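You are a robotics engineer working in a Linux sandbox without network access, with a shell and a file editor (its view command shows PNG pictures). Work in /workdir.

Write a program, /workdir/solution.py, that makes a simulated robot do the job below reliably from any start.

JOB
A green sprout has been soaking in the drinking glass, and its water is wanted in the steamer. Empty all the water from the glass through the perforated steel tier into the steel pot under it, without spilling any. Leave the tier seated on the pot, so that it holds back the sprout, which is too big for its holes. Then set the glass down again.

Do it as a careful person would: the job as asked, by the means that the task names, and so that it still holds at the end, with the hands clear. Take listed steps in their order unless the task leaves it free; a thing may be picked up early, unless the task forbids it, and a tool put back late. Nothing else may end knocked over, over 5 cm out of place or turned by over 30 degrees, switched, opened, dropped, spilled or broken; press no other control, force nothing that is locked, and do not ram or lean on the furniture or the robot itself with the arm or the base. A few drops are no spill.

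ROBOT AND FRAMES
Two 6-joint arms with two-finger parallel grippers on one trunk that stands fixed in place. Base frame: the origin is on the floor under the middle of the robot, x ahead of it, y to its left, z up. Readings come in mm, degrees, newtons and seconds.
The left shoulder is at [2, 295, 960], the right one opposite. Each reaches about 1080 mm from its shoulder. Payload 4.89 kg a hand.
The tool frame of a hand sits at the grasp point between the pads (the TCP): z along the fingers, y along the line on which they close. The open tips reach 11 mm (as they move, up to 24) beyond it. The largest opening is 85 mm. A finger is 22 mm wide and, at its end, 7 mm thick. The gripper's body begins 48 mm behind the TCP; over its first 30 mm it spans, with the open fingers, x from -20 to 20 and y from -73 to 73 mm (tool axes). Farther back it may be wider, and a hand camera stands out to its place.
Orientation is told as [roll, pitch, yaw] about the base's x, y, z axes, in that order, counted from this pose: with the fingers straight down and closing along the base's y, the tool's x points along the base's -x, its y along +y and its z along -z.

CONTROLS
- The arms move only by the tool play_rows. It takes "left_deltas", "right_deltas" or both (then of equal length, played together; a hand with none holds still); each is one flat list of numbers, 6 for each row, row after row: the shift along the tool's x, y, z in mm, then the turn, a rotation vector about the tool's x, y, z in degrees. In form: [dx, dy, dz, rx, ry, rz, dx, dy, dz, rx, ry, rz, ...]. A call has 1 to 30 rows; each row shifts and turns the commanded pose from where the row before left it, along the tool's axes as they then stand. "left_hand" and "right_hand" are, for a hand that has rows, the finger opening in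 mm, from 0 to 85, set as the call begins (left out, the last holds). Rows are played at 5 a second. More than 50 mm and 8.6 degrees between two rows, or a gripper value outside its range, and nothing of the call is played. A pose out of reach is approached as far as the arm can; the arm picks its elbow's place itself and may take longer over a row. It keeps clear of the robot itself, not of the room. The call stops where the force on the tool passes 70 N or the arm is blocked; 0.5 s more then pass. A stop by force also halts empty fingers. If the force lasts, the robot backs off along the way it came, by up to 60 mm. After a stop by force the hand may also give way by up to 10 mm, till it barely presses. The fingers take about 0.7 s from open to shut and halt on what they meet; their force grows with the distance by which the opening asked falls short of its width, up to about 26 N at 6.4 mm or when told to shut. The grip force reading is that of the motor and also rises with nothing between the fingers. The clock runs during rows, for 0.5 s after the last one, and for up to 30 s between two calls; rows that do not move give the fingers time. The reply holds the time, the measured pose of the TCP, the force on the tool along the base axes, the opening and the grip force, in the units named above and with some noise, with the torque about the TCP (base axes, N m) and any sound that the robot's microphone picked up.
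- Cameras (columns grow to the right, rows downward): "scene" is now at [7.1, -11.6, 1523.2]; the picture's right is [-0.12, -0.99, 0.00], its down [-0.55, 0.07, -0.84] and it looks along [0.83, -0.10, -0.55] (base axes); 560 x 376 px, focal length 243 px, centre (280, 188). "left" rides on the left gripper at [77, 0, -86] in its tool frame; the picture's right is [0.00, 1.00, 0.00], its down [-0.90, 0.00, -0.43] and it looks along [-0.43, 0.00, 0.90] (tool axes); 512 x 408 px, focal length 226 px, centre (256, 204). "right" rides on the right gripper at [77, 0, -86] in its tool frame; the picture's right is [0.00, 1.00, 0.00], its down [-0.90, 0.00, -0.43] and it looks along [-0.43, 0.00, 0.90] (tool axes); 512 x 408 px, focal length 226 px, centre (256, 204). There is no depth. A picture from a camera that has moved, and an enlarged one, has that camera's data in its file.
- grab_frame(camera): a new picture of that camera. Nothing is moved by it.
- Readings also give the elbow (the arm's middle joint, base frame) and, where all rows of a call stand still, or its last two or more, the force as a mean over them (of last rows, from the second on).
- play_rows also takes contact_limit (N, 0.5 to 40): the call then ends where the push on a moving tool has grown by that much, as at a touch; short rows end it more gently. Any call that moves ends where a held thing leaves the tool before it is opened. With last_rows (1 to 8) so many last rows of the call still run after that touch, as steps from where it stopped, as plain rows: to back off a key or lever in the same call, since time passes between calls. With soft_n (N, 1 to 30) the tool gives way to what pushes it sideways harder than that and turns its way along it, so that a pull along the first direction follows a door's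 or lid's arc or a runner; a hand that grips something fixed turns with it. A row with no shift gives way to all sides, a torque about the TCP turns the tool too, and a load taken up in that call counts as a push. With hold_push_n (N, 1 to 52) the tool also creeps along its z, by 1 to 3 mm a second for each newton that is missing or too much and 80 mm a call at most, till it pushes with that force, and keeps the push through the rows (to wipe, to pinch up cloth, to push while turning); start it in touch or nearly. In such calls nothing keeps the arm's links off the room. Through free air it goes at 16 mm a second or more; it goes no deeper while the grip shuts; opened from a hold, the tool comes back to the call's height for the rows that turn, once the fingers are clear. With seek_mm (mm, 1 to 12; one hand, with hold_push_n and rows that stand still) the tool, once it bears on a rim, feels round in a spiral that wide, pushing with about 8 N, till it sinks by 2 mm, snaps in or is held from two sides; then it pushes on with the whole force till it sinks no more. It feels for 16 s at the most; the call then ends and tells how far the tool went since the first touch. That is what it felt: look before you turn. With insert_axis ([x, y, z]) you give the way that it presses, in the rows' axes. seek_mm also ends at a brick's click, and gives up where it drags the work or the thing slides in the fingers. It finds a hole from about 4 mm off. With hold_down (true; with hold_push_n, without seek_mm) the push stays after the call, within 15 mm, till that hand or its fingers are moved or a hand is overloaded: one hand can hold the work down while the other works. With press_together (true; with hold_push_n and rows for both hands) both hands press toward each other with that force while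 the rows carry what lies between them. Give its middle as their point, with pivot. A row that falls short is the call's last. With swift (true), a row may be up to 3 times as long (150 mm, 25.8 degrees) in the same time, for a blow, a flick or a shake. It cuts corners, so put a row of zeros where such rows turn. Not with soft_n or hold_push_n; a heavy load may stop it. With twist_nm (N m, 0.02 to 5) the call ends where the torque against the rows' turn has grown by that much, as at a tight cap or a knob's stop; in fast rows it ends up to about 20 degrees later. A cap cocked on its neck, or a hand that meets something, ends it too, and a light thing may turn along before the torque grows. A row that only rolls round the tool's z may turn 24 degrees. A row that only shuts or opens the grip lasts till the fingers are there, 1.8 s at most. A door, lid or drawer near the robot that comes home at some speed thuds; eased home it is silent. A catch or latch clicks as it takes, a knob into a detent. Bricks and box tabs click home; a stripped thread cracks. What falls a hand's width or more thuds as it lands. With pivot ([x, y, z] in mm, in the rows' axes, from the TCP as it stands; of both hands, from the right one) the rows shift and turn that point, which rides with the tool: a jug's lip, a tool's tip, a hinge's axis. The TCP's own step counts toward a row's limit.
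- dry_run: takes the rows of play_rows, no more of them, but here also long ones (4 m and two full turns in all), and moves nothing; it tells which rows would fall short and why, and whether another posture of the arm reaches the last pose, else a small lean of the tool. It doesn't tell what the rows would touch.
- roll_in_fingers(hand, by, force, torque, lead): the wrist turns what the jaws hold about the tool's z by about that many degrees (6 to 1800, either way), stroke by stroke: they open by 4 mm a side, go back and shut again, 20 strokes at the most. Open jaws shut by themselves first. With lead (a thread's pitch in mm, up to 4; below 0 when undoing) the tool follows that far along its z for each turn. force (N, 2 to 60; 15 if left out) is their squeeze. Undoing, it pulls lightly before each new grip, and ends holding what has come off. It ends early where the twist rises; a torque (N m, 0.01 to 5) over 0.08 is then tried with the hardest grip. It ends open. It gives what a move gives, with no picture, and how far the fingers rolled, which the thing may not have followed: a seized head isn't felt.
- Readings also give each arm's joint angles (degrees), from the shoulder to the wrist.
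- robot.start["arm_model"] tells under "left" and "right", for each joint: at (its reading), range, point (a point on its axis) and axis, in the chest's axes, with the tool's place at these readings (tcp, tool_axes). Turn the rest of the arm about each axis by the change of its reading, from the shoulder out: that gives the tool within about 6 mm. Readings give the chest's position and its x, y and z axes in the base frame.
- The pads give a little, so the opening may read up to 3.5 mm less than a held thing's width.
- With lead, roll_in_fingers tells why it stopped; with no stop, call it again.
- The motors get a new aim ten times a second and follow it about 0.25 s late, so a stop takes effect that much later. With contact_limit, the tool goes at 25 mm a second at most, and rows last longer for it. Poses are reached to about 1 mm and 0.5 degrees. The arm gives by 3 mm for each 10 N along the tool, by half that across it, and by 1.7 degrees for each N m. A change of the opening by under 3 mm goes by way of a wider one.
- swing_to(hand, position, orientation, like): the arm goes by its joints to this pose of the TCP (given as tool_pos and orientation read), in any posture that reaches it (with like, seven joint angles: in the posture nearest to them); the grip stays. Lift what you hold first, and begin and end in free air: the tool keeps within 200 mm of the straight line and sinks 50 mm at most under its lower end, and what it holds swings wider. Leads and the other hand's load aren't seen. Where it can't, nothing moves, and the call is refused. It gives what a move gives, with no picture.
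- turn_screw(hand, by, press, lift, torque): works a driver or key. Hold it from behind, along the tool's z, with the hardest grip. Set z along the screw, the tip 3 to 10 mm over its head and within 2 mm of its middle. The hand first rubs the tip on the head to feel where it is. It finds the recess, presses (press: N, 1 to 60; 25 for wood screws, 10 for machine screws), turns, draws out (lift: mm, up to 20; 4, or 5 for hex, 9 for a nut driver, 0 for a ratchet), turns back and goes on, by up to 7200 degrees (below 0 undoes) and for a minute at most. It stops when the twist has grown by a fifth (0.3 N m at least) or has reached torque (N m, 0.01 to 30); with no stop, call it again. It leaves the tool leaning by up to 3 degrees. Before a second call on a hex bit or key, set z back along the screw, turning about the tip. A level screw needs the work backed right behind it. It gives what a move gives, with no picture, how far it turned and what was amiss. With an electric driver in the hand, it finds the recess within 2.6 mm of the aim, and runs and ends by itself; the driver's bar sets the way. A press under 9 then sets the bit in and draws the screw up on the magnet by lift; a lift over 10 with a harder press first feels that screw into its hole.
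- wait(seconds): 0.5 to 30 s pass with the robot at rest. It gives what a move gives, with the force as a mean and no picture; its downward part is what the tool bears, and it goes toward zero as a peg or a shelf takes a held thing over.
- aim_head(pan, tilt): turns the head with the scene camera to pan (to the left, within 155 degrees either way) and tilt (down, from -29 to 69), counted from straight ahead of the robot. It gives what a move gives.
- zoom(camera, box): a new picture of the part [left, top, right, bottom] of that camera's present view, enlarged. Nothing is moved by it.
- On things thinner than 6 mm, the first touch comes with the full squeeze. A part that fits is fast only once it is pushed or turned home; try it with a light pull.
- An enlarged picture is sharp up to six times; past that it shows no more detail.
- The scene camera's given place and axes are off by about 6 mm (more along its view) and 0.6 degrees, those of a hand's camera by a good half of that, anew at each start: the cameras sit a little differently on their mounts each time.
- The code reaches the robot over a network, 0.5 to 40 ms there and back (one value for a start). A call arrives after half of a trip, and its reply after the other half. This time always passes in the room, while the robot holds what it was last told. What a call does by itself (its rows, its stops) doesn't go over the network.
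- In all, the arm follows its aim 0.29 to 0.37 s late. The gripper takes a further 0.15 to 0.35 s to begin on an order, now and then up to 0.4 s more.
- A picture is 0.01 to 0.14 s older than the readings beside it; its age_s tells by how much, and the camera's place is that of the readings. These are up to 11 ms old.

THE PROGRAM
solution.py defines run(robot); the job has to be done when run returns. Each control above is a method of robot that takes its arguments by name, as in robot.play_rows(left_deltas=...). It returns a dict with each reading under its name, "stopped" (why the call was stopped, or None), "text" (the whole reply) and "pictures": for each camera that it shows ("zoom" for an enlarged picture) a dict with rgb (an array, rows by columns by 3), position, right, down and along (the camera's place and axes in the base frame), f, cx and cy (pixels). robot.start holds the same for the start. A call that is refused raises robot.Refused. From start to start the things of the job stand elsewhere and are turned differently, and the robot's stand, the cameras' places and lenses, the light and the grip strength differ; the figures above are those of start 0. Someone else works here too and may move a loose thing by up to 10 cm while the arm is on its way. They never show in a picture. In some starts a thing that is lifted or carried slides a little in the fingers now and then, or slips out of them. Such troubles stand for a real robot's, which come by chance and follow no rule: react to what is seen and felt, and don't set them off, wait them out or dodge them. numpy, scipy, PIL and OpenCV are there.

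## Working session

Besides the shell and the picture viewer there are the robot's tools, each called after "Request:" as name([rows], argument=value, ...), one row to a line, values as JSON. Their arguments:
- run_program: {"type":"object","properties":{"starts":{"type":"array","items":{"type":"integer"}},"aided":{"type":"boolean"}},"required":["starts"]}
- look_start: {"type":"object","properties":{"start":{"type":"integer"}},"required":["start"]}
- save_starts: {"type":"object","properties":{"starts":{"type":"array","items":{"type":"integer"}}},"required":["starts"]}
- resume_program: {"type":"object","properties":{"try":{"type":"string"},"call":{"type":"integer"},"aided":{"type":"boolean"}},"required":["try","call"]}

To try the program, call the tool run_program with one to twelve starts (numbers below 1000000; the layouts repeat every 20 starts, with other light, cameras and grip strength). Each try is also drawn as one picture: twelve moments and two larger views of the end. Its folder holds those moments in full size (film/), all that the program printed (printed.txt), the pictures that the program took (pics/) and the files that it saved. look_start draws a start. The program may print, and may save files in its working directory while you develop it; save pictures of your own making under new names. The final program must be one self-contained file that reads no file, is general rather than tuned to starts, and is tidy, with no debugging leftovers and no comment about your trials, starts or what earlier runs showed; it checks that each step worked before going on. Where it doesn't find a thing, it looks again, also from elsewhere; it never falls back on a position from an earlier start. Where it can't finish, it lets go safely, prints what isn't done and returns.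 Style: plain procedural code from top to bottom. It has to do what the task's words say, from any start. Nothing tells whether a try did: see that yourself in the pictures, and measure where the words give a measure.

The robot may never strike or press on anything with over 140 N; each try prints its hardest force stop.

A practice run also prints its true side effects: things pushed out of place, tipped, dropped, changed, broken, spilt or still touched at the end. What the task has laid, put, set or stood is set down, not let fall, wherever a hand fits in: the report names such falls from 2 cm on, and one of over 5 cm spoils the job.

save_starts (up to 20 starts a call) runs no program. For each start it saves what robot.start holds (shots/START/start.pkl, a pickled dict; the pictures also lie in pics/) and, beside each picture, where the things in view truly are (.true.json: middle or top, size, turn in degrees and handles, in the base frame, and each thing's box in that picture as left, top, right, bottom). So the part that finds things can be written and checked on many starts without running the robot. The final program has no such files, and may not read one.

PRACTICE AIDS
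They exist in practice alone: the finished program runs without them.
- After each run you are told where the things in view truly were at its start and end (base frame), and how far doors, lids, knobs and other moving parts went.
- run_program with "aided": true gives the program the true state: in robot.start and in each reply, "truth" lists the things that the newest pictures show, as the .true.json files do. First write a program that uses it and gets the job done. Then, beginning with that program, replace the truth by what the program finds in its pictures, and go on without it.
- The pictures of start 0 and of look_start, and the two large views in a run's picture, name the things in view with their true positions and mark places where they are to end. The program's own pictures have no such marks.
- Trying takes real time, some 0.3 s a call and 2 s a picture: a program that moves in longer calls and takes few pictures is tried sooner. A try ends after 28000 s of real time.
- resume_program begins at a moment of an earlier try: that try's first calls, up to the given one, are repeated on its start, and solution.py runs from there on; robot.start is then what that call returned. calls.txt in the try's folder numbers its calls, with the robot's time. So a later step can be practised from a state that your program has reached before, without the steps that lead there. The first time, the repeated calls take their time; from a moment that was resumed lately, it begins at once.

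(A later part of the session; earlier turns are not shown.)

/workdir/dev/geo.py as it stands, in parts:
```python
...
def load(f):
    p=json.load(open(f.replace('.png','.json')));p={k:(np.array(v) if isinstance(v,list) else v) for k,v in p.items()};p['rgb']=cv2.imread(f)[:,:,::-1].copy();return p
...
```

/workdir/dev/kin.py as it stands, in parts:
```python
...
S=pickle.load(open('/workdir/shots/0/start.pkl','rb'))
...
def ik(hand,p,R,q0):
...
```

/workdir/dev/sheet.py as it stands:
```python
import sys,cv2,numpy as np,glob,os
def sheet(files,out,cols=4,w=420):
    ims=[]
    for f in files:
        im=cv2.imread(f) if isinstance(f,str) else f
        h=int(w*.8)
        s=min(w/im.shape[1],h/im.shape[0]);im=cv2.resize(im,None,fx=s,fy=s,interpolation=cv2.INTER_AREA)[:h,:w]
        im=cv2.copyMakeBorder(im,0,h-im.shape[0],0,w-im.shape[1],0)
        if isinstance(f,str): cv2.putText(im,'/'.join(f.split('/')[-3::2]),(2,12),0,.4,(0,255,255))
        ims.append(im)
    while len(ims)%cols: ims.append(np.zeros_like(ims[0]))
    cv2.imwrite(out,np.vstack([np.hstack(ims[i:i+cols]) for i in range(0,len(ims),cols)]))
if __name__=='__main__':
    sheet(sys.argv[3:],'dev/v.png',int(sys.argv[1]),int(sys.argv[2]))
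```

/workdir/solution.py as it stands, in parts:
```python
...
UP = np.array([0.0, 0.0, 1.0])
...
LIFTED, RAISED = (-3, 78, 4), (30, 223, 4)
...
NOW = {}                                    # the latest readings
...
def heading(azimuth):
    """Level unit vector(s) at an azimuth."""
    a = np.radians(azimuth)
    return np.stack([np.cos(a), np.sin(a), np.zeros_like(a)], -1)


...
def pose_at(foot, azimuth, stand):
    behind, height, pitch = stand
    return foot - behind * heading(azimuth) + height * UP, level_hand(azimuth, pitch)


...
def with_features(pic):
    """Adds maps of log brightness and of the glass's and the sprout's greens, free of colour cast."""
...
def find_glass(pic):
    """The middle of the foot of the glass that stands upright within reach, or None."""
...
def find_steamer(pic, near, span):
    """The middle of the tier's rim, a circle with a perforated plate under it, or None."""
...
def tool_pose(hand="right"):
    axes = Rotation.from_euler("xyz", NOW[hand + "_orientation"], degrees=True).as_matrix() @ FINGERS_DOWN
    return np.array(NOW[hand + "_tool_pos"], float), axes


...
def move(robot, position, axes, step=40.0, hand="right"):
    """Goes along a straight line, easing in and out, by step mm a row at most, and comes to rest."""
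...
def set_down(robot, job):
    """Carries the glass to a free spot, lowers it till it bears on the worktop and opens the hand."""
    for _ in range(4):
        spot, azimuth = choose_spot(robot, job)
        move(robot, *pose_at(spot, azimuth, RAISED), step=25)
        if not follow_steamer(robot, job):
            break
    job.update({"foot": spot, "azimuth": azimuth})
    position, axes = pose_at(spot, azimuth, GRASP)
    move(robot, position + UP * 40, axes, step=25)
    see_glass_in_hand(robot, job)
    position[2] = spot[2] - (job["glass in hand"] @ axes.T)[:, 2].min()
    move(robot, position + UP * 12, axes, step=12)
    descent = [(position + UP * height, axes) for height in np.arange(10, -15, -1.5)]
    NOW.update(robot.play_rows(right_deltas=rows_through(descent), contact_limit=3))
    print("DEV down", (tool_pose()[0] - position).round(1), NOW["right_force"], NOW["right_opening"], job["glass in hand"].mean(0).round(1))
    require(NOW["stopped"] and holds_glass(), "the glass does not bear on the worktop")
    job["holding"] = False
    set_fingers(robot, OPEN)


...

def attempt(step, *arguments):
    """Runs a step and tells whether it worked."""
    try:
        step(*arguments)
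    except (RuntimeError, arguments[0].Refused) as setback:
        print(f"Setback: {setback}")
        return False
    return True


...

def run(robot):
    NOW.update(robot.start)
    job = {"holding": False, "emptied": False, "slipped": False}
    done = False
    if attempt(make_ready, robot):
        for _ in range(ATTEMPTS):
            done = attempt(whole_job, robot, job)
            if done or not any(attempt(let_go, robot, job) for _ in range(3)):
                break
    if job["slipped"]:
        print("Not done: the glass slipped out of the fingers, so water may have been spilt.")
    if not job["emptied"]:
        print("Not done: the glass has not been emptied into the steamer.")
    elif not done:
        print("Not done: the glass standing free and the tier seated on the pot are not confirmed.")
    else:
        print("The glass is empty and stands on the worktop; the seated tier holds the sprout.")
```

```bash
cd /workdir && cat > dev/ts.py <<'E'
import sys,pickle,json,glob,time;sys.path.insert(0,'.')
import numpy as np
import solution as S
np.set_printoptions(precision=1,suppress=True,linewidth=200)
for n in range(40):
    st=pickle.load(open(f'shots/{n}/start.pkl','rb'))
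    T=json.load(open(glob.glob(f'shots/{n}/pics/*scene*.true.json')[0]));T=T.get('things',T) if isinstance(T,dict) else T
    T={t['name']:t for t in T};s='%2d'%n
    for cam in ['scene','right','left']:
        pic=S.with_features(st['pictures'][cam]);t0=time.time()
        g=S.find_glass(pic)
        s+=' | %s g %s'%(cam,None if g is None else (g+S.UP*55-T['glass']['centre']).round() if 'glass' in T else g)
        if cam=='scene':
            r=S.find_steamer(pic,(np.array([900,-100,910.]) if g is None else g)+S.UP*137,550)
            s+=' s %s'%(None if r is None else (r-S.UP*28-T['lower steamer tier']['centre']).round())
    print(s)
E
python3 dev/ts.py
```

```text
 0 | scene g [-17.   9.   6.] s [ 1.  4. -5.] | right g [ 83.  -2. -84.] | left g None
 1 | scene g [-0. -3. 21.] s [ 8. -3.  9.] | right g [-13.  -7.   9.] | left g [-4.  1.  3.]
 2 | scene g [ 5. 11.  6.] s [4. 7. 3.] | right g [ 10.   2. -26.] | left g None
 3 | scene g [ 16.   6. -19.] s [  8.   8. -15.] | right g [ 17.   4. -26.] | left g [-11.  -1.   9.]
 4 | scene g [ 5. -0.  1.] s [-3.  0.  3.] | right g [ 43.  -5. -35.] | left g None
 5 | scene g [ 14.  -5. -16.] s [  3.  -4. -11.] | right g [-19.   7.  18.] | left g [ 3. -2. -4.]
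 6 | scene g [ 4. -2. 12.] s [7. 0. 7.] | right g [-13.   2.   9.] | left g [ 9. -5. -5.]
 7 | scene g [-12.  -3.  14.] s [ 49.  -4. -25.] | right g [ 38.   9. -73.] | left g [-9.  0.  2.]
 8 | scene g [10. -7.  2.] s [ 8. -5.  0.] | right g [-7. -2. -1.] | left g None
 9 | scene g [-10.   8.   2.] s [-0.  4. -5.] | right g [ 196.    6. -158.] | left g None
10 | scene g [ 5. -2.  5.] s [-1. -0.  6.] | right g [-7.  3. 10.] | left g [-4. -2.  6.]
11 | scene g [12. -1.  1.] s [1. 1. 8.] | right g [-19.   4.   6.] | left g None
12 | scene g [ 27. -16.  -2.] s [ 18. -13.  -0.] | right g [-12. -10.  11.] | left g [ 67. -24. -35.]
13 | scene g [-8. -0.  3.] s [10. -0. -8.] | right g None | left g [  3.   3. -15.]
14 | scene g [-13.  -6.  24.] s [ 3. -6. 13.] | right g [6. 5. 1.] | left g [ 307. -134. -190.]
15 | scene g [  4. -10.  -3.] s [ 2. -7. -5.] | right g [2. 3. 1.] | left g [ 2. -1. -4.]
16 | scene g [ -3. -10.  -1.] s [ 9. -9. -6.] | right g [ 0. -6.  0.] | left g [ 35.  -7. -27.]
17 | scene g [10. -6.  3.] s [11. -6.  0.] | right g [-3. -5.  2.] | left g [ 1. -3. -0.]
18 | scene g [-7.  1.  6.] s [-3.  0.  2.] | right g [-15.  -3.  14.] | left g [-11.   5.   3.]
19 | scene g [ 0.  2. 13.] s [ 2.  2. 10.] | right g [-4.  4.  6.] | left g None
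20 | scene g [ 16. -18.  -1.] s [ -1. -13.   6.] | right g [-8. -1.  9.] | left g None
21 | scene g [21. -1. -9.] s [10.  3. -6.] | right g [-13.  -0.  14.] | left g [  1.   2. -15.]
22 | scene g [21. 10. -1.] s [7. 7. 5.] | right g [ 10.  -4. -22.] | left g [-3.  3.  7.]
23 | scene g [20.  6. -7.] s [ 3.  8. -1.] | right g [-1. -1.  6.] | left g None
24 | scene g [169. -13. -70.] s [11.  6.  9.] | right g [-8. -1.  1.] | left g None
25 | scene g [  7.   1. -15.] s [-6.  2. -3.] | right g [ 7.  1. -7.] | left g [ 455. -177. -266.]
26 | scene g [-2.  9.  0.] s [-3.  8. -1.] | right g [-6. -5.  7.] | left g [ 2. -0. -9.]
27 | scene g [  9.   1. -10.] s [ 5.  3. -9.] | right g [-9.  7.  5.] | left g None
28 | scene g [ 7.  9. -7.] s [ 20.   8. -14.] | right g [3. 2. 0.] | left g None
29 | scene g [17. -3. -8.] s [ 5. -2. -1.] | right g [ 7. -1. -5.] | left g None
30 | scene g [13. 10.  6.] s [8. 9. 8.] | right g [-9. -0. -4.] | left g [-3.  0.  7.]
31 | scene g [ -5.   4. -14.] s [-11.   4.  -7.] | right g [ 3. -3. -1.] | left g [ 191.  -93. -148.]
32 | scene g [ 3.  1. -8.] s [-10.   2.   1.] | right g [-4. -4.  0.] | left g None
33 | scene g [-5.  6. -6.] s [-1.  5. -5.] | right g [ 207.   15. -166.] | left g [-1.  0.  6.]
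34 | scene g [0. 2. 0.] s [ 4.  1. -6.] | right g [-2. -2. -4.] | left g [ 325. -126. -200.]
35 | scene g [-0.  2.  6.] s [-17.   2.  14.] | right g [106.  -2. -81.] | left g [ 15.  -4. -15.]
36 | scene g [ 1. 14. -2.] s [-7. 12.  4.] | right g [-5.  3.  3.] | left g [ 6.  3. -4.]
37 | scene g [ -6. -11.  -2.] s [ 4. -9. -6.] | right g [ 4. -3.  1.] | left g [  8.  -9. -10.]
38 | scene g [-18.  -5.   8.] s [ 4. -8. -2.] | right g [ 17.   5. -39.] | left g [11.  0. -6.]
39 | scene g [ 21.  -5. -14.] s [ 34.  -6. -23.] | right g [ 54.  -0. -77.] | left g None
```

```bash
cd /workdir && python3 - <<'E'
s=open('solution.py').read()
s=s.replace('''def attempt(step, *arguments):
    """Runs a step and tells whether it worked."""
    try:
        step(*arguments)
    except (RuntimeError, arguments[0].Refused) as setback:''','''def attempt(step, robot, *arguments):
    """Runs a step and tells whether it worked."""
    try:
        step(robot, *arguments)
    except (RuntimeError, robot.Refused) as setback:''')
s=s.replace("np.arange(10, -15, -1.5)","np.arange(10, -25, -1.5)")
open('solution.py','w').write(s)
E
```

```text
(no output)
```

Request:
run_program(starts=[4,9,12,15])

```text
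start 4: the program ran to its end; ended at 85 s after 64 calls; force stops 0; side effects: none; picture: runs/010_start4/film.png
truly, at the start (base frame, mm): glass middle [905.0, -113.0, 965.0], turned -135.0 degrees; steamer pot middle [737.0, 11.0, 955.0], turned -50.0 degrees; lower steamer tier middle [737.0, 11.0, 1019.0], turned -50.0 degrees
truly, at the end (base frame, mm): glass middle [907.0, -110.0, 965.0], turned -138.0 degrees; steamer pot middle [737.0, 11.0, 955.0], turned -50.0 degrees; lower steamer tier middle [737.0, 11.0, 1019.0], turned -50.0 degrees
truly, parts that move: left fryer dial turns from 0 (shut) to 210 (open) degrees: 0 at the start, 0 to 0 on the way, 0 at the end; left fryer drawer slides from 0 (shut) to 210 (open) mm: 0 at the start, 0 to 0 on the way, 0 at the end; right fryer dial turns from 0 (shut) to 210 (open) degrees: 0 at the start, 0 to 0 on the way, 0 at the end; pan drawer slides from 0 (shut) to 390 (open) mm: 0 at the start, 0 to 0 on the way, 0 at the end; baking drawer slides from 0 (shut) to 390 (open) mm: 0 at the start, 0 to 0 on the way, 0 at the end; right fryer drawer slides from 0 (shut) to 210 (open) mm: 0 at the start, 0 to 0 on the way, 0 at the end; twin fryer wall switch turns from -9 (shut) to 9 (open) degrees: 9 at the start, 9 to 9 on the way, 9 at the end; red cooker switch turns from -9 (shut) to 9 (open) degrees: 9 at the start, 9 to 9 on the way, 9 at the end
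DEV foot [ 904.2 -114.1  912.7] rim [ 736.4   10.9 1049.7] 128.0 az 65.0 gap 8
DEV at [-2.3  2.7  1. ]
DEV True 64.7 42.1 [-2.7 -0.9  1.4]
DEV 64.7 41.8 [-3.2 -0.3  1. ]
DEV down [-0.4 -0.3 -0.6] [0.0, -0.5, 0.1] 64.7 [-2.5 -1.   1.4]
The glass is empty and stands on the worktop; the seated tier holds the sprout.

start 9: the program ran to its end; ended at 87 s after 52 calls; force stops 0; side effects: none; picture: runs/010_start9/film.png
truly, at the start (base frame, mm): glass middle [940.0, -148.0, 965.0], turned -135.0 degrees; steamer pot middle [716.0, 42.0, 955.0], turned 9.0 degrees; lower steamer tier middle [716.0, 42.0, 1019.0], turned 9.0 degrees
truly, at the end (base frame, mm): glass middle [940.0, -150.0, 965.0], turned -136.0 degrees; steamer pot middle [716.0, 42.0, 955.0], turned 9.0 degrees; lower steamer tier middle [716.0, 42.0, 1019.0], turned 9.0 degrees
truly, parts that move: left fryer dial turns from 0 (shut) to 210 (open) degrees: 0 at the start, 0 to 0 on the way, 0 at the end; left fryer drawer slides from 0 (shut) to 210 (open) mm: 0 at the start, 0 to 0 on the way, 0 at the end; pan drawer slides from 0 (shut) to 390 (open) mm: 0 at the start, 0 to 0 on the way, 0 at the end; baking drawer slides from 0 (shut) to 390 (open) mm: 0 at the start, 0 to 0 on the way, 0 at the end; right fryer drawer slides from 0 (shut) to 210 (open) mm: 0 at the start, 0 to 0 on the way, 0 at the end; twin fryer wall switch turns from -9 (shut) to 9 (open) degrees: 9 at the start, 9 to 9 on the way, 9 at the end; red cooker switch turns from -9 (shut) to 9 (open) degrees: 9 at the start, 9 to 9 on the way, 9 at the end
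DEV foot [ 942.4 -145.6  909.9] rim [ 716.3   44.1 1046.9] 10.0 az 40.0 gap 113
DEV at [-2.6 -1.  -4.8]
DEV True 62.7 29.2 [-3.1 -0.7 -5. ]
DEV 62.7 28.9 [-3.  -0.6 -4.6]
DEV down [ 1.3 -0.5 -0.6] [0.3, 0.0, -0.6] 62.7 [-2.7 -0.4 -5. ]
The glass is empty and stands on the worktop; the seated tier holds the sprout.

start 12: the program ran to its end; ended at 88 s after 52 calls; force stops 0; side effects: none; picture: runs/010_start12/film.png
truly, at the start (base frame, mm): glass middle [905.0, -184.0, 965.0], turned -135.0 degrees; steamer pot middle [705.0, 21.0, 955.0], turned 104.0 degrees; lower steamer tier middle [705.0, 21.0, 1019.0], turned 104.0 degrees
truly, at the end (base frame, mm): glass middle [907.0, -183.0, 965.0], turned -139.0 degrees; steamer pot middle [705.0, 21.0, 955.0], turned 104.0 degrees; lower steamer tier middle [705.0, 21.0, 1019.0], turned 104.0 degrees
truly, parts that move: left fryer dial turns from 0 (shut) to 210 (open) degrees: 0 at the start, 0 to 0 on the way, 0 at the end; left fryer drawer slides from 0 (shut) to 210 (open) mm: 0 at the start, 0 to 0 on the way, 0 at the end; pan drawer slides from 0 (shut) to 390 (open) mm: 0 at the start, 0 to 0 on the way, 0 at the end; baking drawer slides from 0 (shut) to 390 (open) mm: 0 at the start, 0 to 0 on the way, 0 at the end; right fryer drawer slides from 0 (shut) to 210 (open) mm: 0 at the start, 0 to 0 on the way, 0 at the end; right fryer dial turns from 0 (shut) to 210 (open) degrees: 0 at the start, 0 to 0 on the way, 0 at the end; twin fryer wall switch turns from -9 (shut) to 9 (open) degrees: 9 at the start, 9 to 9 on the way, 9 at the end; red cooker switch turns from -9 (shut) to 9 (open) degrees: 9 at the start, 9 to 9 on the way, 9 at the end
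DEV foot [ 904.6 -184.9  910.7] rim [ 704.    21.3 1047.7] 104.0 az 40.0 gap 66
DEV at [-4.4 -1.2 -0.9]
DEV True 61.6 32.2 [-4.3 -0.2 -1.2]
DEV 61.6 31.7 [-4.5 -0.1 -0.8]
DEV down [ 0.3  0.  -0.7] [-0.5, 0.1, -0.2] 61.6 [-4.2 -0.5 -0.9]
The glass is empty and stands on the worktop; the seated tier holds the sprout.

start 15: the program ran to its end; ended at 120 s after 78 calls; force stops 0; side effects: none; picture: runs/010_start15/film.png
truly, at the start (base frame, mm): glass middle [940.0, -148.0, 965.0], turned -135.0 degrees; steamer pot middle [796.0, 102.0, 955.0], turned -17.0 degrees; lower steamer tier middle [796.0, 102.0, 1019.0], turned -17.0 degrees
truly, at the end (base frame, mm): glass middle [936.0, -144.0, 965.0], turned -135.0 degrees; steamer pot middle [796.0, 102.0, 955.0], turned -17.0 degrees; lower steamer tier middle [796.0, 102.0, 1019.0], turned -17.0 degrees
truly, parts that move: left fryer dial turns from 0 (shut) to 210 (open) degrees: 0 at the start, 0 to 0 on the way, 0 at the end; left fryer drawer slides from 0 (shut) to 210 (open) mm: 0 at the start, 0 to 0 on the way, 0 at the end; pan drawer slides from 0 (shut) to 390 (open) mm: 0 at the start, 0 to 0 on the way, 0 at the end; baking drawer slides from 0 (shut) to 390 (open) mm: 0 at the start, 0 to 0 on the way, 0 at the end; right fryer drawer slides from 0 (shut) to 210 (open) mm: 0 at the start, 0 to 0 on the way, 0 at the end; twin fryer wall switch turns from -9 (shut) to 9 (open) degrees: 9 at the start, 9 to 9 on the way, 9 at the end; red cooker switch turns from -9 (shut) to 9 (open) degrees: 9 at the start, 9 to 9 on the way, 9 at the end
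DEV foot [ 939.5 -147.7  908.7] rim [ 792.4  101.9 1045.7] 162.0 az 40.0 gap 120
DEV at [-3.2 -0.1 -2.6]
Setback: stopped in row 10 (right hand): the held thing left the tool; the commanded pose is now the measured one
DEV foot [ 934.6 -145.6  908.6] rim [ 792.5  101.9 1045.6] 162.0 az 40.0 gap 118
DEV at [-1.6 -1.4 -2.3]
DEV True 63.8 32.8 [-1.6 -1.2 -2. ]
DEV 62.2 19.3 [ 1.  -0.8 -1.8]
DEV down [-0.1  0.3  0.6] [0.3, 0.1, -0.2] 62.2 [ 1.1 -1.2 -1.6]
Not done: the glass slipped out of the fingers, so water may have been spilt.
The glass is empty and stands on the worktop; the seated tier holds the sprout.
```

```bash
cd /workdir && cut -c1-170 runs/010_start15/calls.txt | sed -n 1,45p; ls runs/010_start15 runs/010_start15/pics | head -60
```

```text
1 2.7 s play_rows
2 5.4 s play_rows
3 8.8 s swing_to
4 10.4 s play_rows
5 11.5 s aim_head
6 11.5 s grab_frame
7 11.6 s grab_frame
8 14.4 s play_rows
9 15.4 s aim_head
10 15.4 s grab_frame
11 16.2 s grab_frame
12 16.2 s zoom
13 17.0 s dry_run
14 20.5 s play_rows
15 20.5 s grab_frame
16 20.6 s zoom
17 23.5 s play_rows
18 23.5 s grab_frame
19 23.6 s zoom
20 25.9 s play_rows
21 25.9 s grab_frame
22 26.0 s zoom
23 29.3 s play_rows
24 29.3 s grab_frame
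25 31.4 s play_rows
26 33.1 s play_rows
27 35.5 s play_rows
28 37.6 s play_rows
29 39.0 s play_rows
30 43.1 s play_rows
31 44.2 s aim_head
32 44.2 s grab_frame
33 44.2 s grab_frame
34 47.2 s play_rows
35 48.2 s aim_head
36 48.2 s grab_frame
37 49.3 s grab_frame
38 49.3 s zoom
39 50.0 s dry_run
40 53.3 s play_rows
41 53.3 s grab_frame
42 53.4 s zoom
43 56.3 s play_rows
44 56.3 s grab_frame
45 56.5 s zoom
runs/010_start15:
calls.txt
film
film.png
pics
printed.txt
solution.py

runs/010_start15/pics:
000_left.json
000_left.png
000_right.json
000_right.png
000_scene.json
000_scene.png
008_right.json
008_right.png
009_scene.json
009_scene.png
012_right.json
012_right.png
013_scene.json
013_scene.png
014_zoom.json
014_zoom.png
017_right.json
017_right.png
018_zoom.json
018_zoom.png
021_right.json
021_right.png
022_zoom.json
022_zoom.png
024_right.json
024_right.png
025_zoom.json
025_zoom.png
028_right.json
028_right.png
038_right.json
038_right.png
039_scene.json
039_scene.png
042_right.json
042_right.png
043_scene.json
043_scene.png
044_zoom.json
044_zoom.png
047_right.json
047_right.png
048_zoom.json
048_zoom.png
051_right.json
051_right.png
052_zoom.json
052_zoom.png
054_right.json
054_right.png
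055_zoom.json
```

View /workdir/runs/010_start15/film.png

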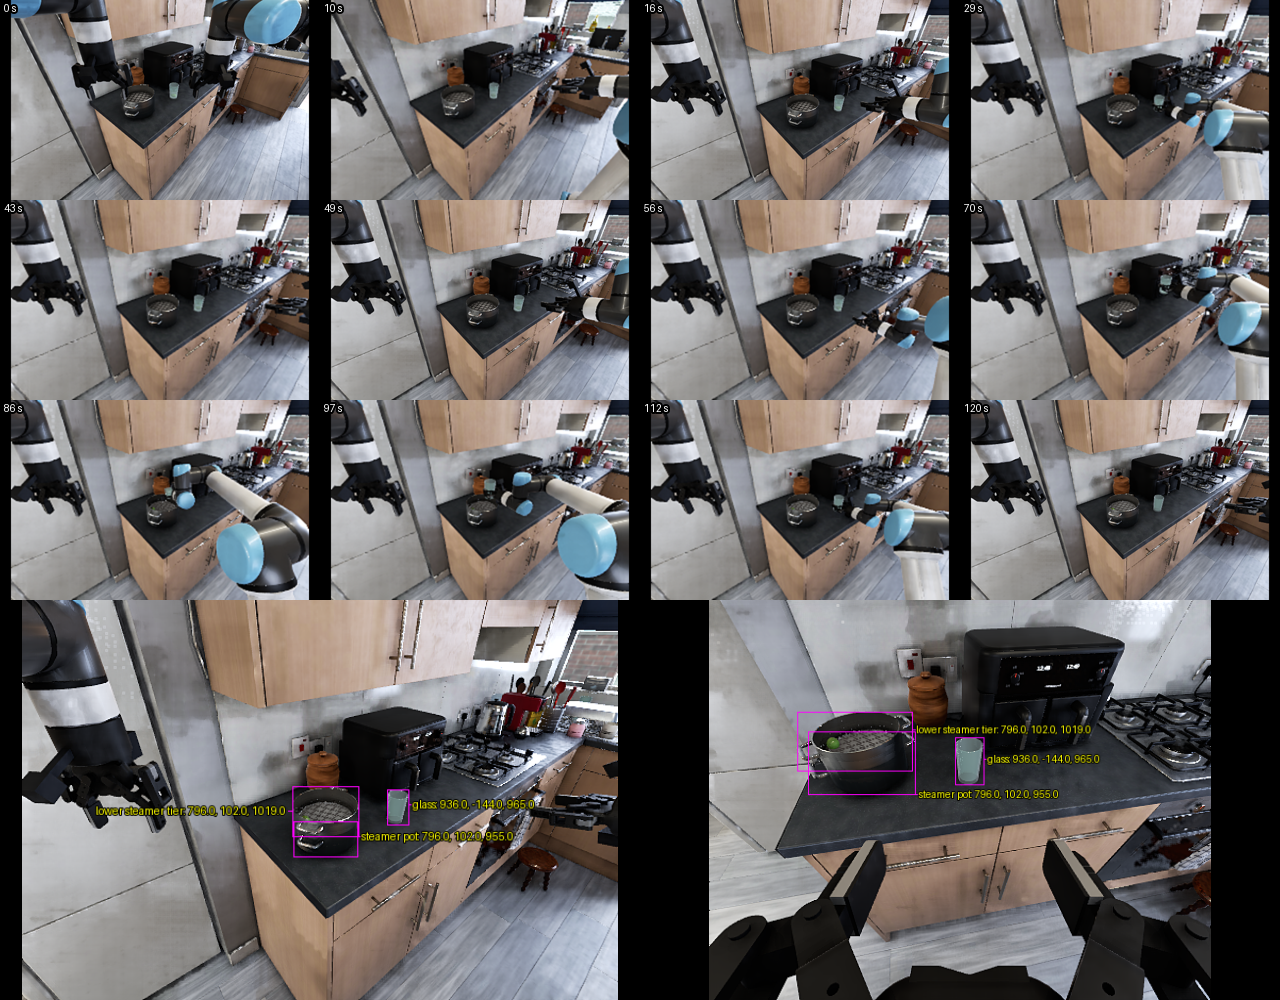

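```bash
cd /workdir && cp solution.py dev/sol_v1.py && cat > dev/mkexp.py <<'E'
import sys
s=open('dev/sol_v1.py').read()
s=s[:s.index('def run(robot):')]+'''
def run(robot):
    NOW.update(robot.start)
    NOW.update(robot.play_rows(right_deltas=[0.0] * 24, right_hand=%s))
    p,R=tool_pose();print(NOW['clock'],p,NOW['right_opening'],NOW['right_grasp_force'])
    foot=p-UP*58-3*heading(40.)
    try:
        for stand, step in ((LIFTED, 8), (RAISED, 20)):
            move(robot, *pose_at(foot, 40., stand), step=step)
            print(NOW['clock'],NOW['right_tool_pos'],NOW['right_opening'],NOW['right_grasp_force'],NOW['right_force'])
    except RuntimeError as e: print(NOW['clock'],NOW['right_tool_pos'],NOW['right_opening'],NOW['right_grasp_force'],e,[l for l in NOW['text'].split('\\n') if 'heard' in l])
    robot.grab_frame(camera='right')
    NOW.update(robot.wait(seconds=3));print(NOW['right_opening'],NOW['right_grasp_force'],NOW['right_force'])
'''%sys.argv[1]
open('solution.py','w').write(s)
E
python3 dev/mkexp.py 0
```

```text
(no output)
```

Request:
resume_program(try="010_start15", call=24)

```text
start 15: the program ran to its end; ended at 40 s after 5 calls; force stops 0; side effects: glass juice is still touched; picture: runs/011_start15/film.png
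truly, at the start (base frame, mm): glass middle [940.0, -148.0, 965.0], turned -135.0 degrees; steamer pot middle [796.0, 102.0, 955.0], turned -17.0 degrees; lower steamer tier middle [796.0, 102.0, 1019.0], turned -17.0 degrees
truly, at the end (base frame, mm): glass middle [920.0, -167.0, 1068.0], turned -140.0 degrees; steamer pot middle [796.0, 102.0, 955.0], turned -17.0 degrees; lower steamer tier middle [796.0, 102.0, 1019.0], turned -17.0 degrees; left fryer dial middle [1098.0, -170.0, 1138.0], turned to 0.0 degrees (shut 0.0, open 210.0); left fryer drawer middle [1175.0, -142.0, 998.0], slid to 0.0 (shut 0.0, open 210.0); treat jar lid middle [1117.0, 149.0, 1080.0], turned -135.0 degrees; twin air fryer middle [1290.0, -145.0, 1055.0], turned -45.0 degrees; wooden treat jar middle [1117.0, 149.0, 986.0], turned -135.0 degrees; right fryer drawer middle [1293.0, -260.0, 998.0], slid to 0.0 (shut 0.0, open 210.0); pan drawer middle [844.0, 8.0, 768.0], slid to 0.0 (shut 0.0, open 390.0); twin fryer plug middle [1206.0, 181.0, 1075.0], turned -45.0 degrees
truly, parts that move: left fryer dial turns from 0 (shut) to 210 (open) degrees: 0 at the start, 0 to 0 on the way, 0 at the end; left fryer drawer slides from 0 (shut) to 210 (open) mm: 0 at the start, 0 to 0 on the way, 0 at the end; pan drawer slides from 0 (shut) to 390 (open) mm: 0 at the start, 0 to 0 on the way, 0 at the end; baking drawer slides from 0 (shut) to 390 (open) mm: 0 at the start, 0 to 0 on the way, 0 at the end; right fryer drawer slides from 0 (shut) to 210 (open) mm: 0 at the start, 0 to 0 on the way, 0 at the end; twin fryer wall switch turns from -9 (shut) to 9 (open) degrees: 9 at the start, 9 to 9 on the way, 9 at the end
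31.4 [ 941.8 -146.3  967.6] 63.1 33.2
33.3 [942.3, -146.0, 987.5] 63.1 33.5 [0.2, 0.5, -3.8]
36.5 [916.1, -167.5, 1132.8] 66.4 33.4 [0.2, 0.2, -4.5]
66.4 33.2 [-0.9, 1.2, -2.7]
```

```bash
cd /workdir && cp dev/sol_v1.py solution.py && ls runs/011_start15/pics | tail -4 && python3 dev/sheet.py 3 600 $(ls runs/011_start15/pics/*right.png | tail -1) $(ls runs/011_start15/film/*.png | tail -5)
```

```text
030_right.json
030_right.png
036_right.json
036_right.png
```

View /workdir/dev/v.png

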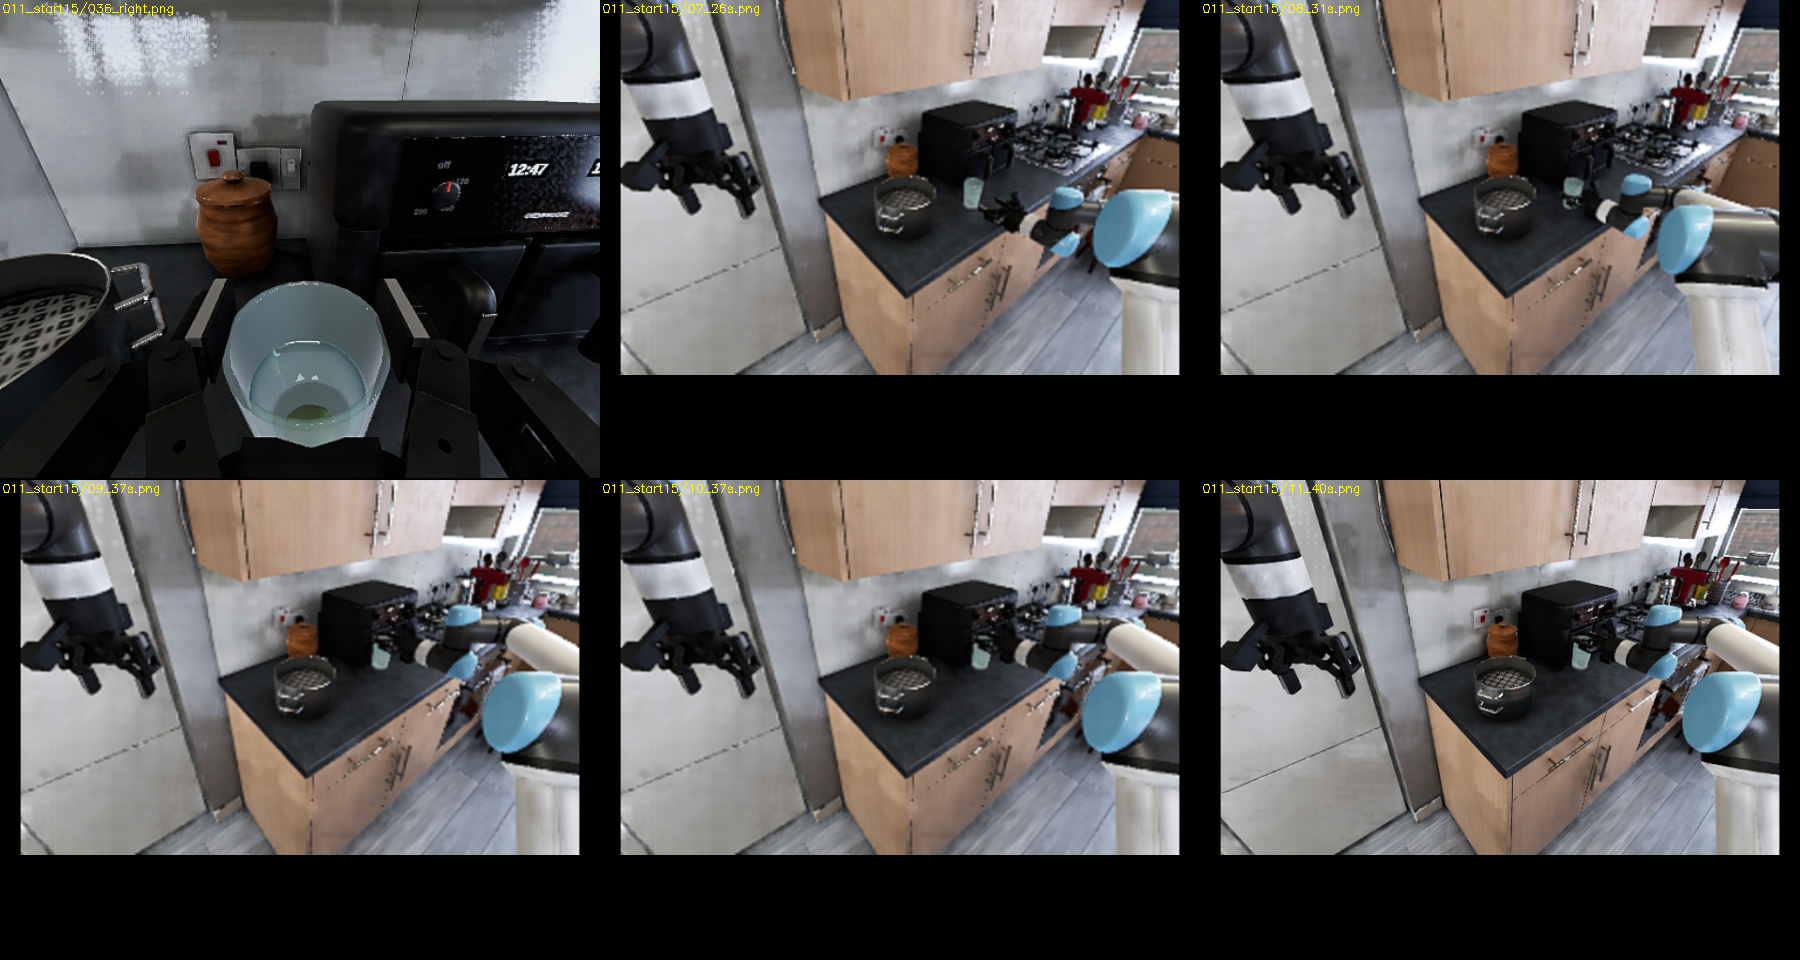

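```bash
cd /workdir && cat dev/kin.py dev/plan.py dev/clear.py
```

```text
import numpy as np, pickle
from scipy.spatial.transform import Rotation as Rot
from scipy.optimize import least_squares
S=pickle.load(open('/workdir/shots/0/start.pkl','rb'))
R0=np.diag([-1.,1,-1])
def ori2R(o): return Rot.from_euler('xyz',o,degrees=True).as_matrix()@R0
def R2ori(R): return Rot.from_matrix(R@R0.T).as_euler('xyz',degrees=True)
def fk(hand,q,S=S):
    m=S['arm_model'][hand]
    R=np.eye(3);t=np.zeros(3);pts=[]
    for a,p,q0,qq in zip(m['axis'],m['point'],m['at'],q):
        a=np.array(a);p=np.array(p)
        pts.append(R@p+t+[0,0,960])
        if np.linalg.norm(a)<.5: continue
        Rj=Rot.from_rotvec(a/np.linalg.norm(a)*np.radians(qq-q0)).as_matrix()
        t=t+R@(p-Rj@p);R=R@Rj
    return R@np.array(m['tcp'])+t+[0,0,960], R@np.array(m['tool_axes']).T, pts
def ik(hand,p,R,q0):
    idx=[0,1,3,4,5,6]
    def f(x):
        q=np.zeros(7);q[idx]=x
        pp,RR,_=fk(hand,q)
        return np.r_[pp-p,200*Rot.from_matrix(RR@R.T).as_rotvec()]
    r=least_squares(f,np.array(q0,float)[idx])
    q=np.zeros(7);q[idx]=r.x
    return q,np.linalg.norm(r.fun)
def side(az,down=0):
    a,d=np.radians([az,down])
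    z=np.array([np.cos(a)*np.cos(d),np.sin(a)*np.cos(d),-np.sin(d)])
    y=np.array([np.sin(a),-np.cos(a),0]);x=np.cross(y,z)
    return np.c_[x,y,z]
if __name__=='__main__':
    np.set_printoptions(precision=0,suppress=True)
    print(side(0),R2ori(side(0,20)))
    for az in (-20,0,20,45):
      for dn in (0,20):
        for p in ([940,-148,965],[780,-30,1120],[600,100,1120],[600,-300,1200]):
            q,e=ik('right',np.array(p),side(az,dn),[15,30,0,80,20,-90,0])
            print(az,dn,p,q,round(e,1),[x for x in fk('right',q)[2][3:6]])
import sys;sys.path.insert(0,'dev')
from kin import *
np.set_printoptions(precision=0,suppress=True,linewidth=200)
UP=np.array([0,0,1.])
HAND=np.array([[t*hx,s*y,z] for t in(-1,1) for s in(-1,1) for hx,y,z in[(11,40,20),(11,42,-20),(20,70,-48),(20,70,-80),(32,32,-95),(32,32,-142)]]+[[x,y,z] for x in(60,100) for y in(-22,22) for z in(-70,-115)])
def pour(s,az,skew,pitch=10,h=58,verbose=True):
    R=side(az,pitch);p0=np.array([0,0,h]);a=np.radians(az+90-skew);d=np.array([np.cos(a),np.sin(a),0]);ax=np.cross(UP,d)
    lip=UP*110+35*d
    pts=np.vstack([[27*d,-27*d,lip],p0+HAND@R.T])
    q=[20,30,0,80,20,-70,0]
    for th in (0,50,70,85,100,115,130):
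        Q=Rot.from_rotvec(ax*np.radians(th)).as_matrix()
        rel=(pts-lip)@Q.T;low=rel[:,2].min()
        L=np.array([s[0],s[1],1047+15-low])
        p=L+Q@(p0-lip);q,e=ik('right',p,Q@R,q);P=fk('right',q)[2]
        top=P[5]
        print(th,'lip over rim',round(15-low),rel[:,2].argmin(),p,q,round(e),'wrist',top,'normal',round((top[0]+top[1])/2**.5),'elbow',P[3])
if __name__=='__main__':
  for s in((750,2),(577,167),(796,102)):
    phi=np.degrees(np.arctan2(s[1]+420,s[0]-60))
    for skew in (35,):
        print(s,round(phi),skew);pour(s,phi+10,skew,pitch=4)
import json,numpy as np
out=np.array([(11,0),(11,50),(-10,51),(-25,54),(-35,64),(-48,73),(-80,73),(-100,55),(-142,45),(-200,48),(-300,48)])
for i in range(20):
    t={x['name']:x for x in json.load(open(f'shots/{i}/pics/000_scene.true.json'))['things']}
    g=np.array(t['glass']['centre'][:2]);s=np.array(t['steamer pot']['centre'][:2]);yaw=np.radians(t['steamer pot']['yaw'])
    row=[]
    for az in range(10,81,10):
        a=np.radians(az);f=np.array([np.cos(a),np.sin(a)]);l=np.array([-f[1],f[0]])
        P=np.array([g+(z-b)*f+y*l for z,y in out for b in range(0,150,10)])-s
        Q=np.abs(P@np.array([[np.cos(yaw),-np.sin(yaw)],[np.sin(yaw),np.cos(yaw)]]))
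        c=min(np.linalg.norm(P,axis=1).min()-103,np.linalg.norm(np.maximum(Q-[144,42],0),axis=1).min())
        row.append('%4.0f'%c)
    print(i,'%3.0f %4.0f'%(np.linalg.norm(g-s),np.degrees(np.arctan2(*(s-g)[::-1]))),' '.join(row))
```

```bash
cd /workdir && python3 dev/clear.py; cat > dev/reach.py <<'E'
import sys;sys.path[:0]=['dev','.']
from kin import *
import solution as S
np.set_printoptions(precision=0,suppress=True,linewidth=200)
foot=np.array([905,-113,910.])
for stand in [(200,200,15),(200,200,4),(200,190,6),(180,60,4),(90,60,4),(-3,58,4),(-3,60,2),(-3,133,4),(30,223,4),(50,223,4)]:
    row=[]
    for az in (60,65,70,75,80):
        q,e=ik('right',*S.pose_at(foot,float(az),stand),[-17,10,0,60,-23,-56,-14]);row.append('az%d elbow %3.0f err %4.1f'%(az,q[3],e))
    print(stand,' | '.join(row))
E
python3 dev/reach.py
```

```text
0 242  142    5   30   49   61   71   83   88   90
1 269  122   73   87   97  108  115  117  121  126
2 343  146   33   62   88  108  122  132  143  149
3 317  138   29   66  100  128  147  159  163  166
4 209  144  -25   -2    0    0    0    7   10   14
5 382  140  118  154  183  200  210  221  228  230
6 282  136   34   66   94  104  115  127  129  132
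7 206  136   -8    0   19   32   44   52   54   57
8 222  134    8   26   39   49   61   68   70   73
9 294  140   50   79  101  114  123  135  140  143
10 283  132   50   86  100  110  121  129  131  134
11 369  136  124  157  179  192  202  214  216  219
12 286  134   17   40   55   65   75   89   94   95
13 316  135   83  110  129  140  150  162  163  166
14 242  131   32   50   62   72   84   89   91   95
15 289  120   95  108  118  122  128  135  141  147
16 277  141   32   60   82   95  105  117  123  125
17 235  123   39   52   62   74   81   82   86   91
18 354  144   44   75  101  122  137  146  158  160
19 209  136   -7   12   25   35   46   55   56   60
(200, 200, 15) az60 elbow  47 err  0.0 | az65 elbow  88 err  0.0 | az70 elbow  80 err  0.0 | az75 elbow  68 err  0.0 | az80 elbow -54 err  0.0
(200, 200, 4) az60 elbow  62 err  0.0 | az65 elbow  46 err  0.0 | az70 elbow  17 err  0.0 | az75 elbow  60 err  0.0 | az80 elbow  38 err  0.0
(200, 190, 6) az60 elbow  59 err  0.0 | az65 elbow  42 err  0.0 | az70 elbow  83 err  0.0 | az75 elbow -10 err  0.0 | az80 elbow  45 err  0.0
(180, 60, 4) az60 elbow  71 err  0.0 | az65 elbow  58 err  0.0 | az70 elbow  31 err  0.0 | az75 elbow  73 err  0.0 | az80 elbow  53 err  0.0
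(90, 60, 4) az60 elbow  63 err  0.0 | az65 elbow  54 err  0.0 | az70 elbow  40 err  0.0 | az75 elbow  -0 err  1.8 | az80 elbow  67 err  0.0
(-3, 58, 4) az60 elbow  48 err  0.0 | az65 elbow  41 err  0.0 | az70 elbow  30 err  0.0 | az75 elbow  -0 err  0.6 | az80 elbow  -0 err 10.0
(-3, 60, 2) az60 elbow  51 err  0.0 | az65 elbow  45 err  0.0 | az70 elbow  36 err  0.0 | az75 elbow  22 err  0.0 | az80 elbow  -0 err  3.9
(-3, 133, 4) az60 elbow  42 err  0.0 | az65 elbow  34 err  0.0 | az70 elbow  20 err  0.0 | az75 elbow  -0 err  5.2 | az80 elbow  -0 err 13.0
(30, 223, 4) az60 elbow  38 err  0.0 | az65 elbow  27 err  0.0 | az70 elbow  -0 err  1.6 | az75 elbow  -0 err 11.0 | az80 elbow  -0 err 15.6
(50, 223, 4) az60 elbow  42 err  0.0 | az65 elbow  31 err  0.0 | az70 elbow   4 err  0.0 | az75 elbow  -0 err 10.1 | az80 elbow  -0 err 14.6
```

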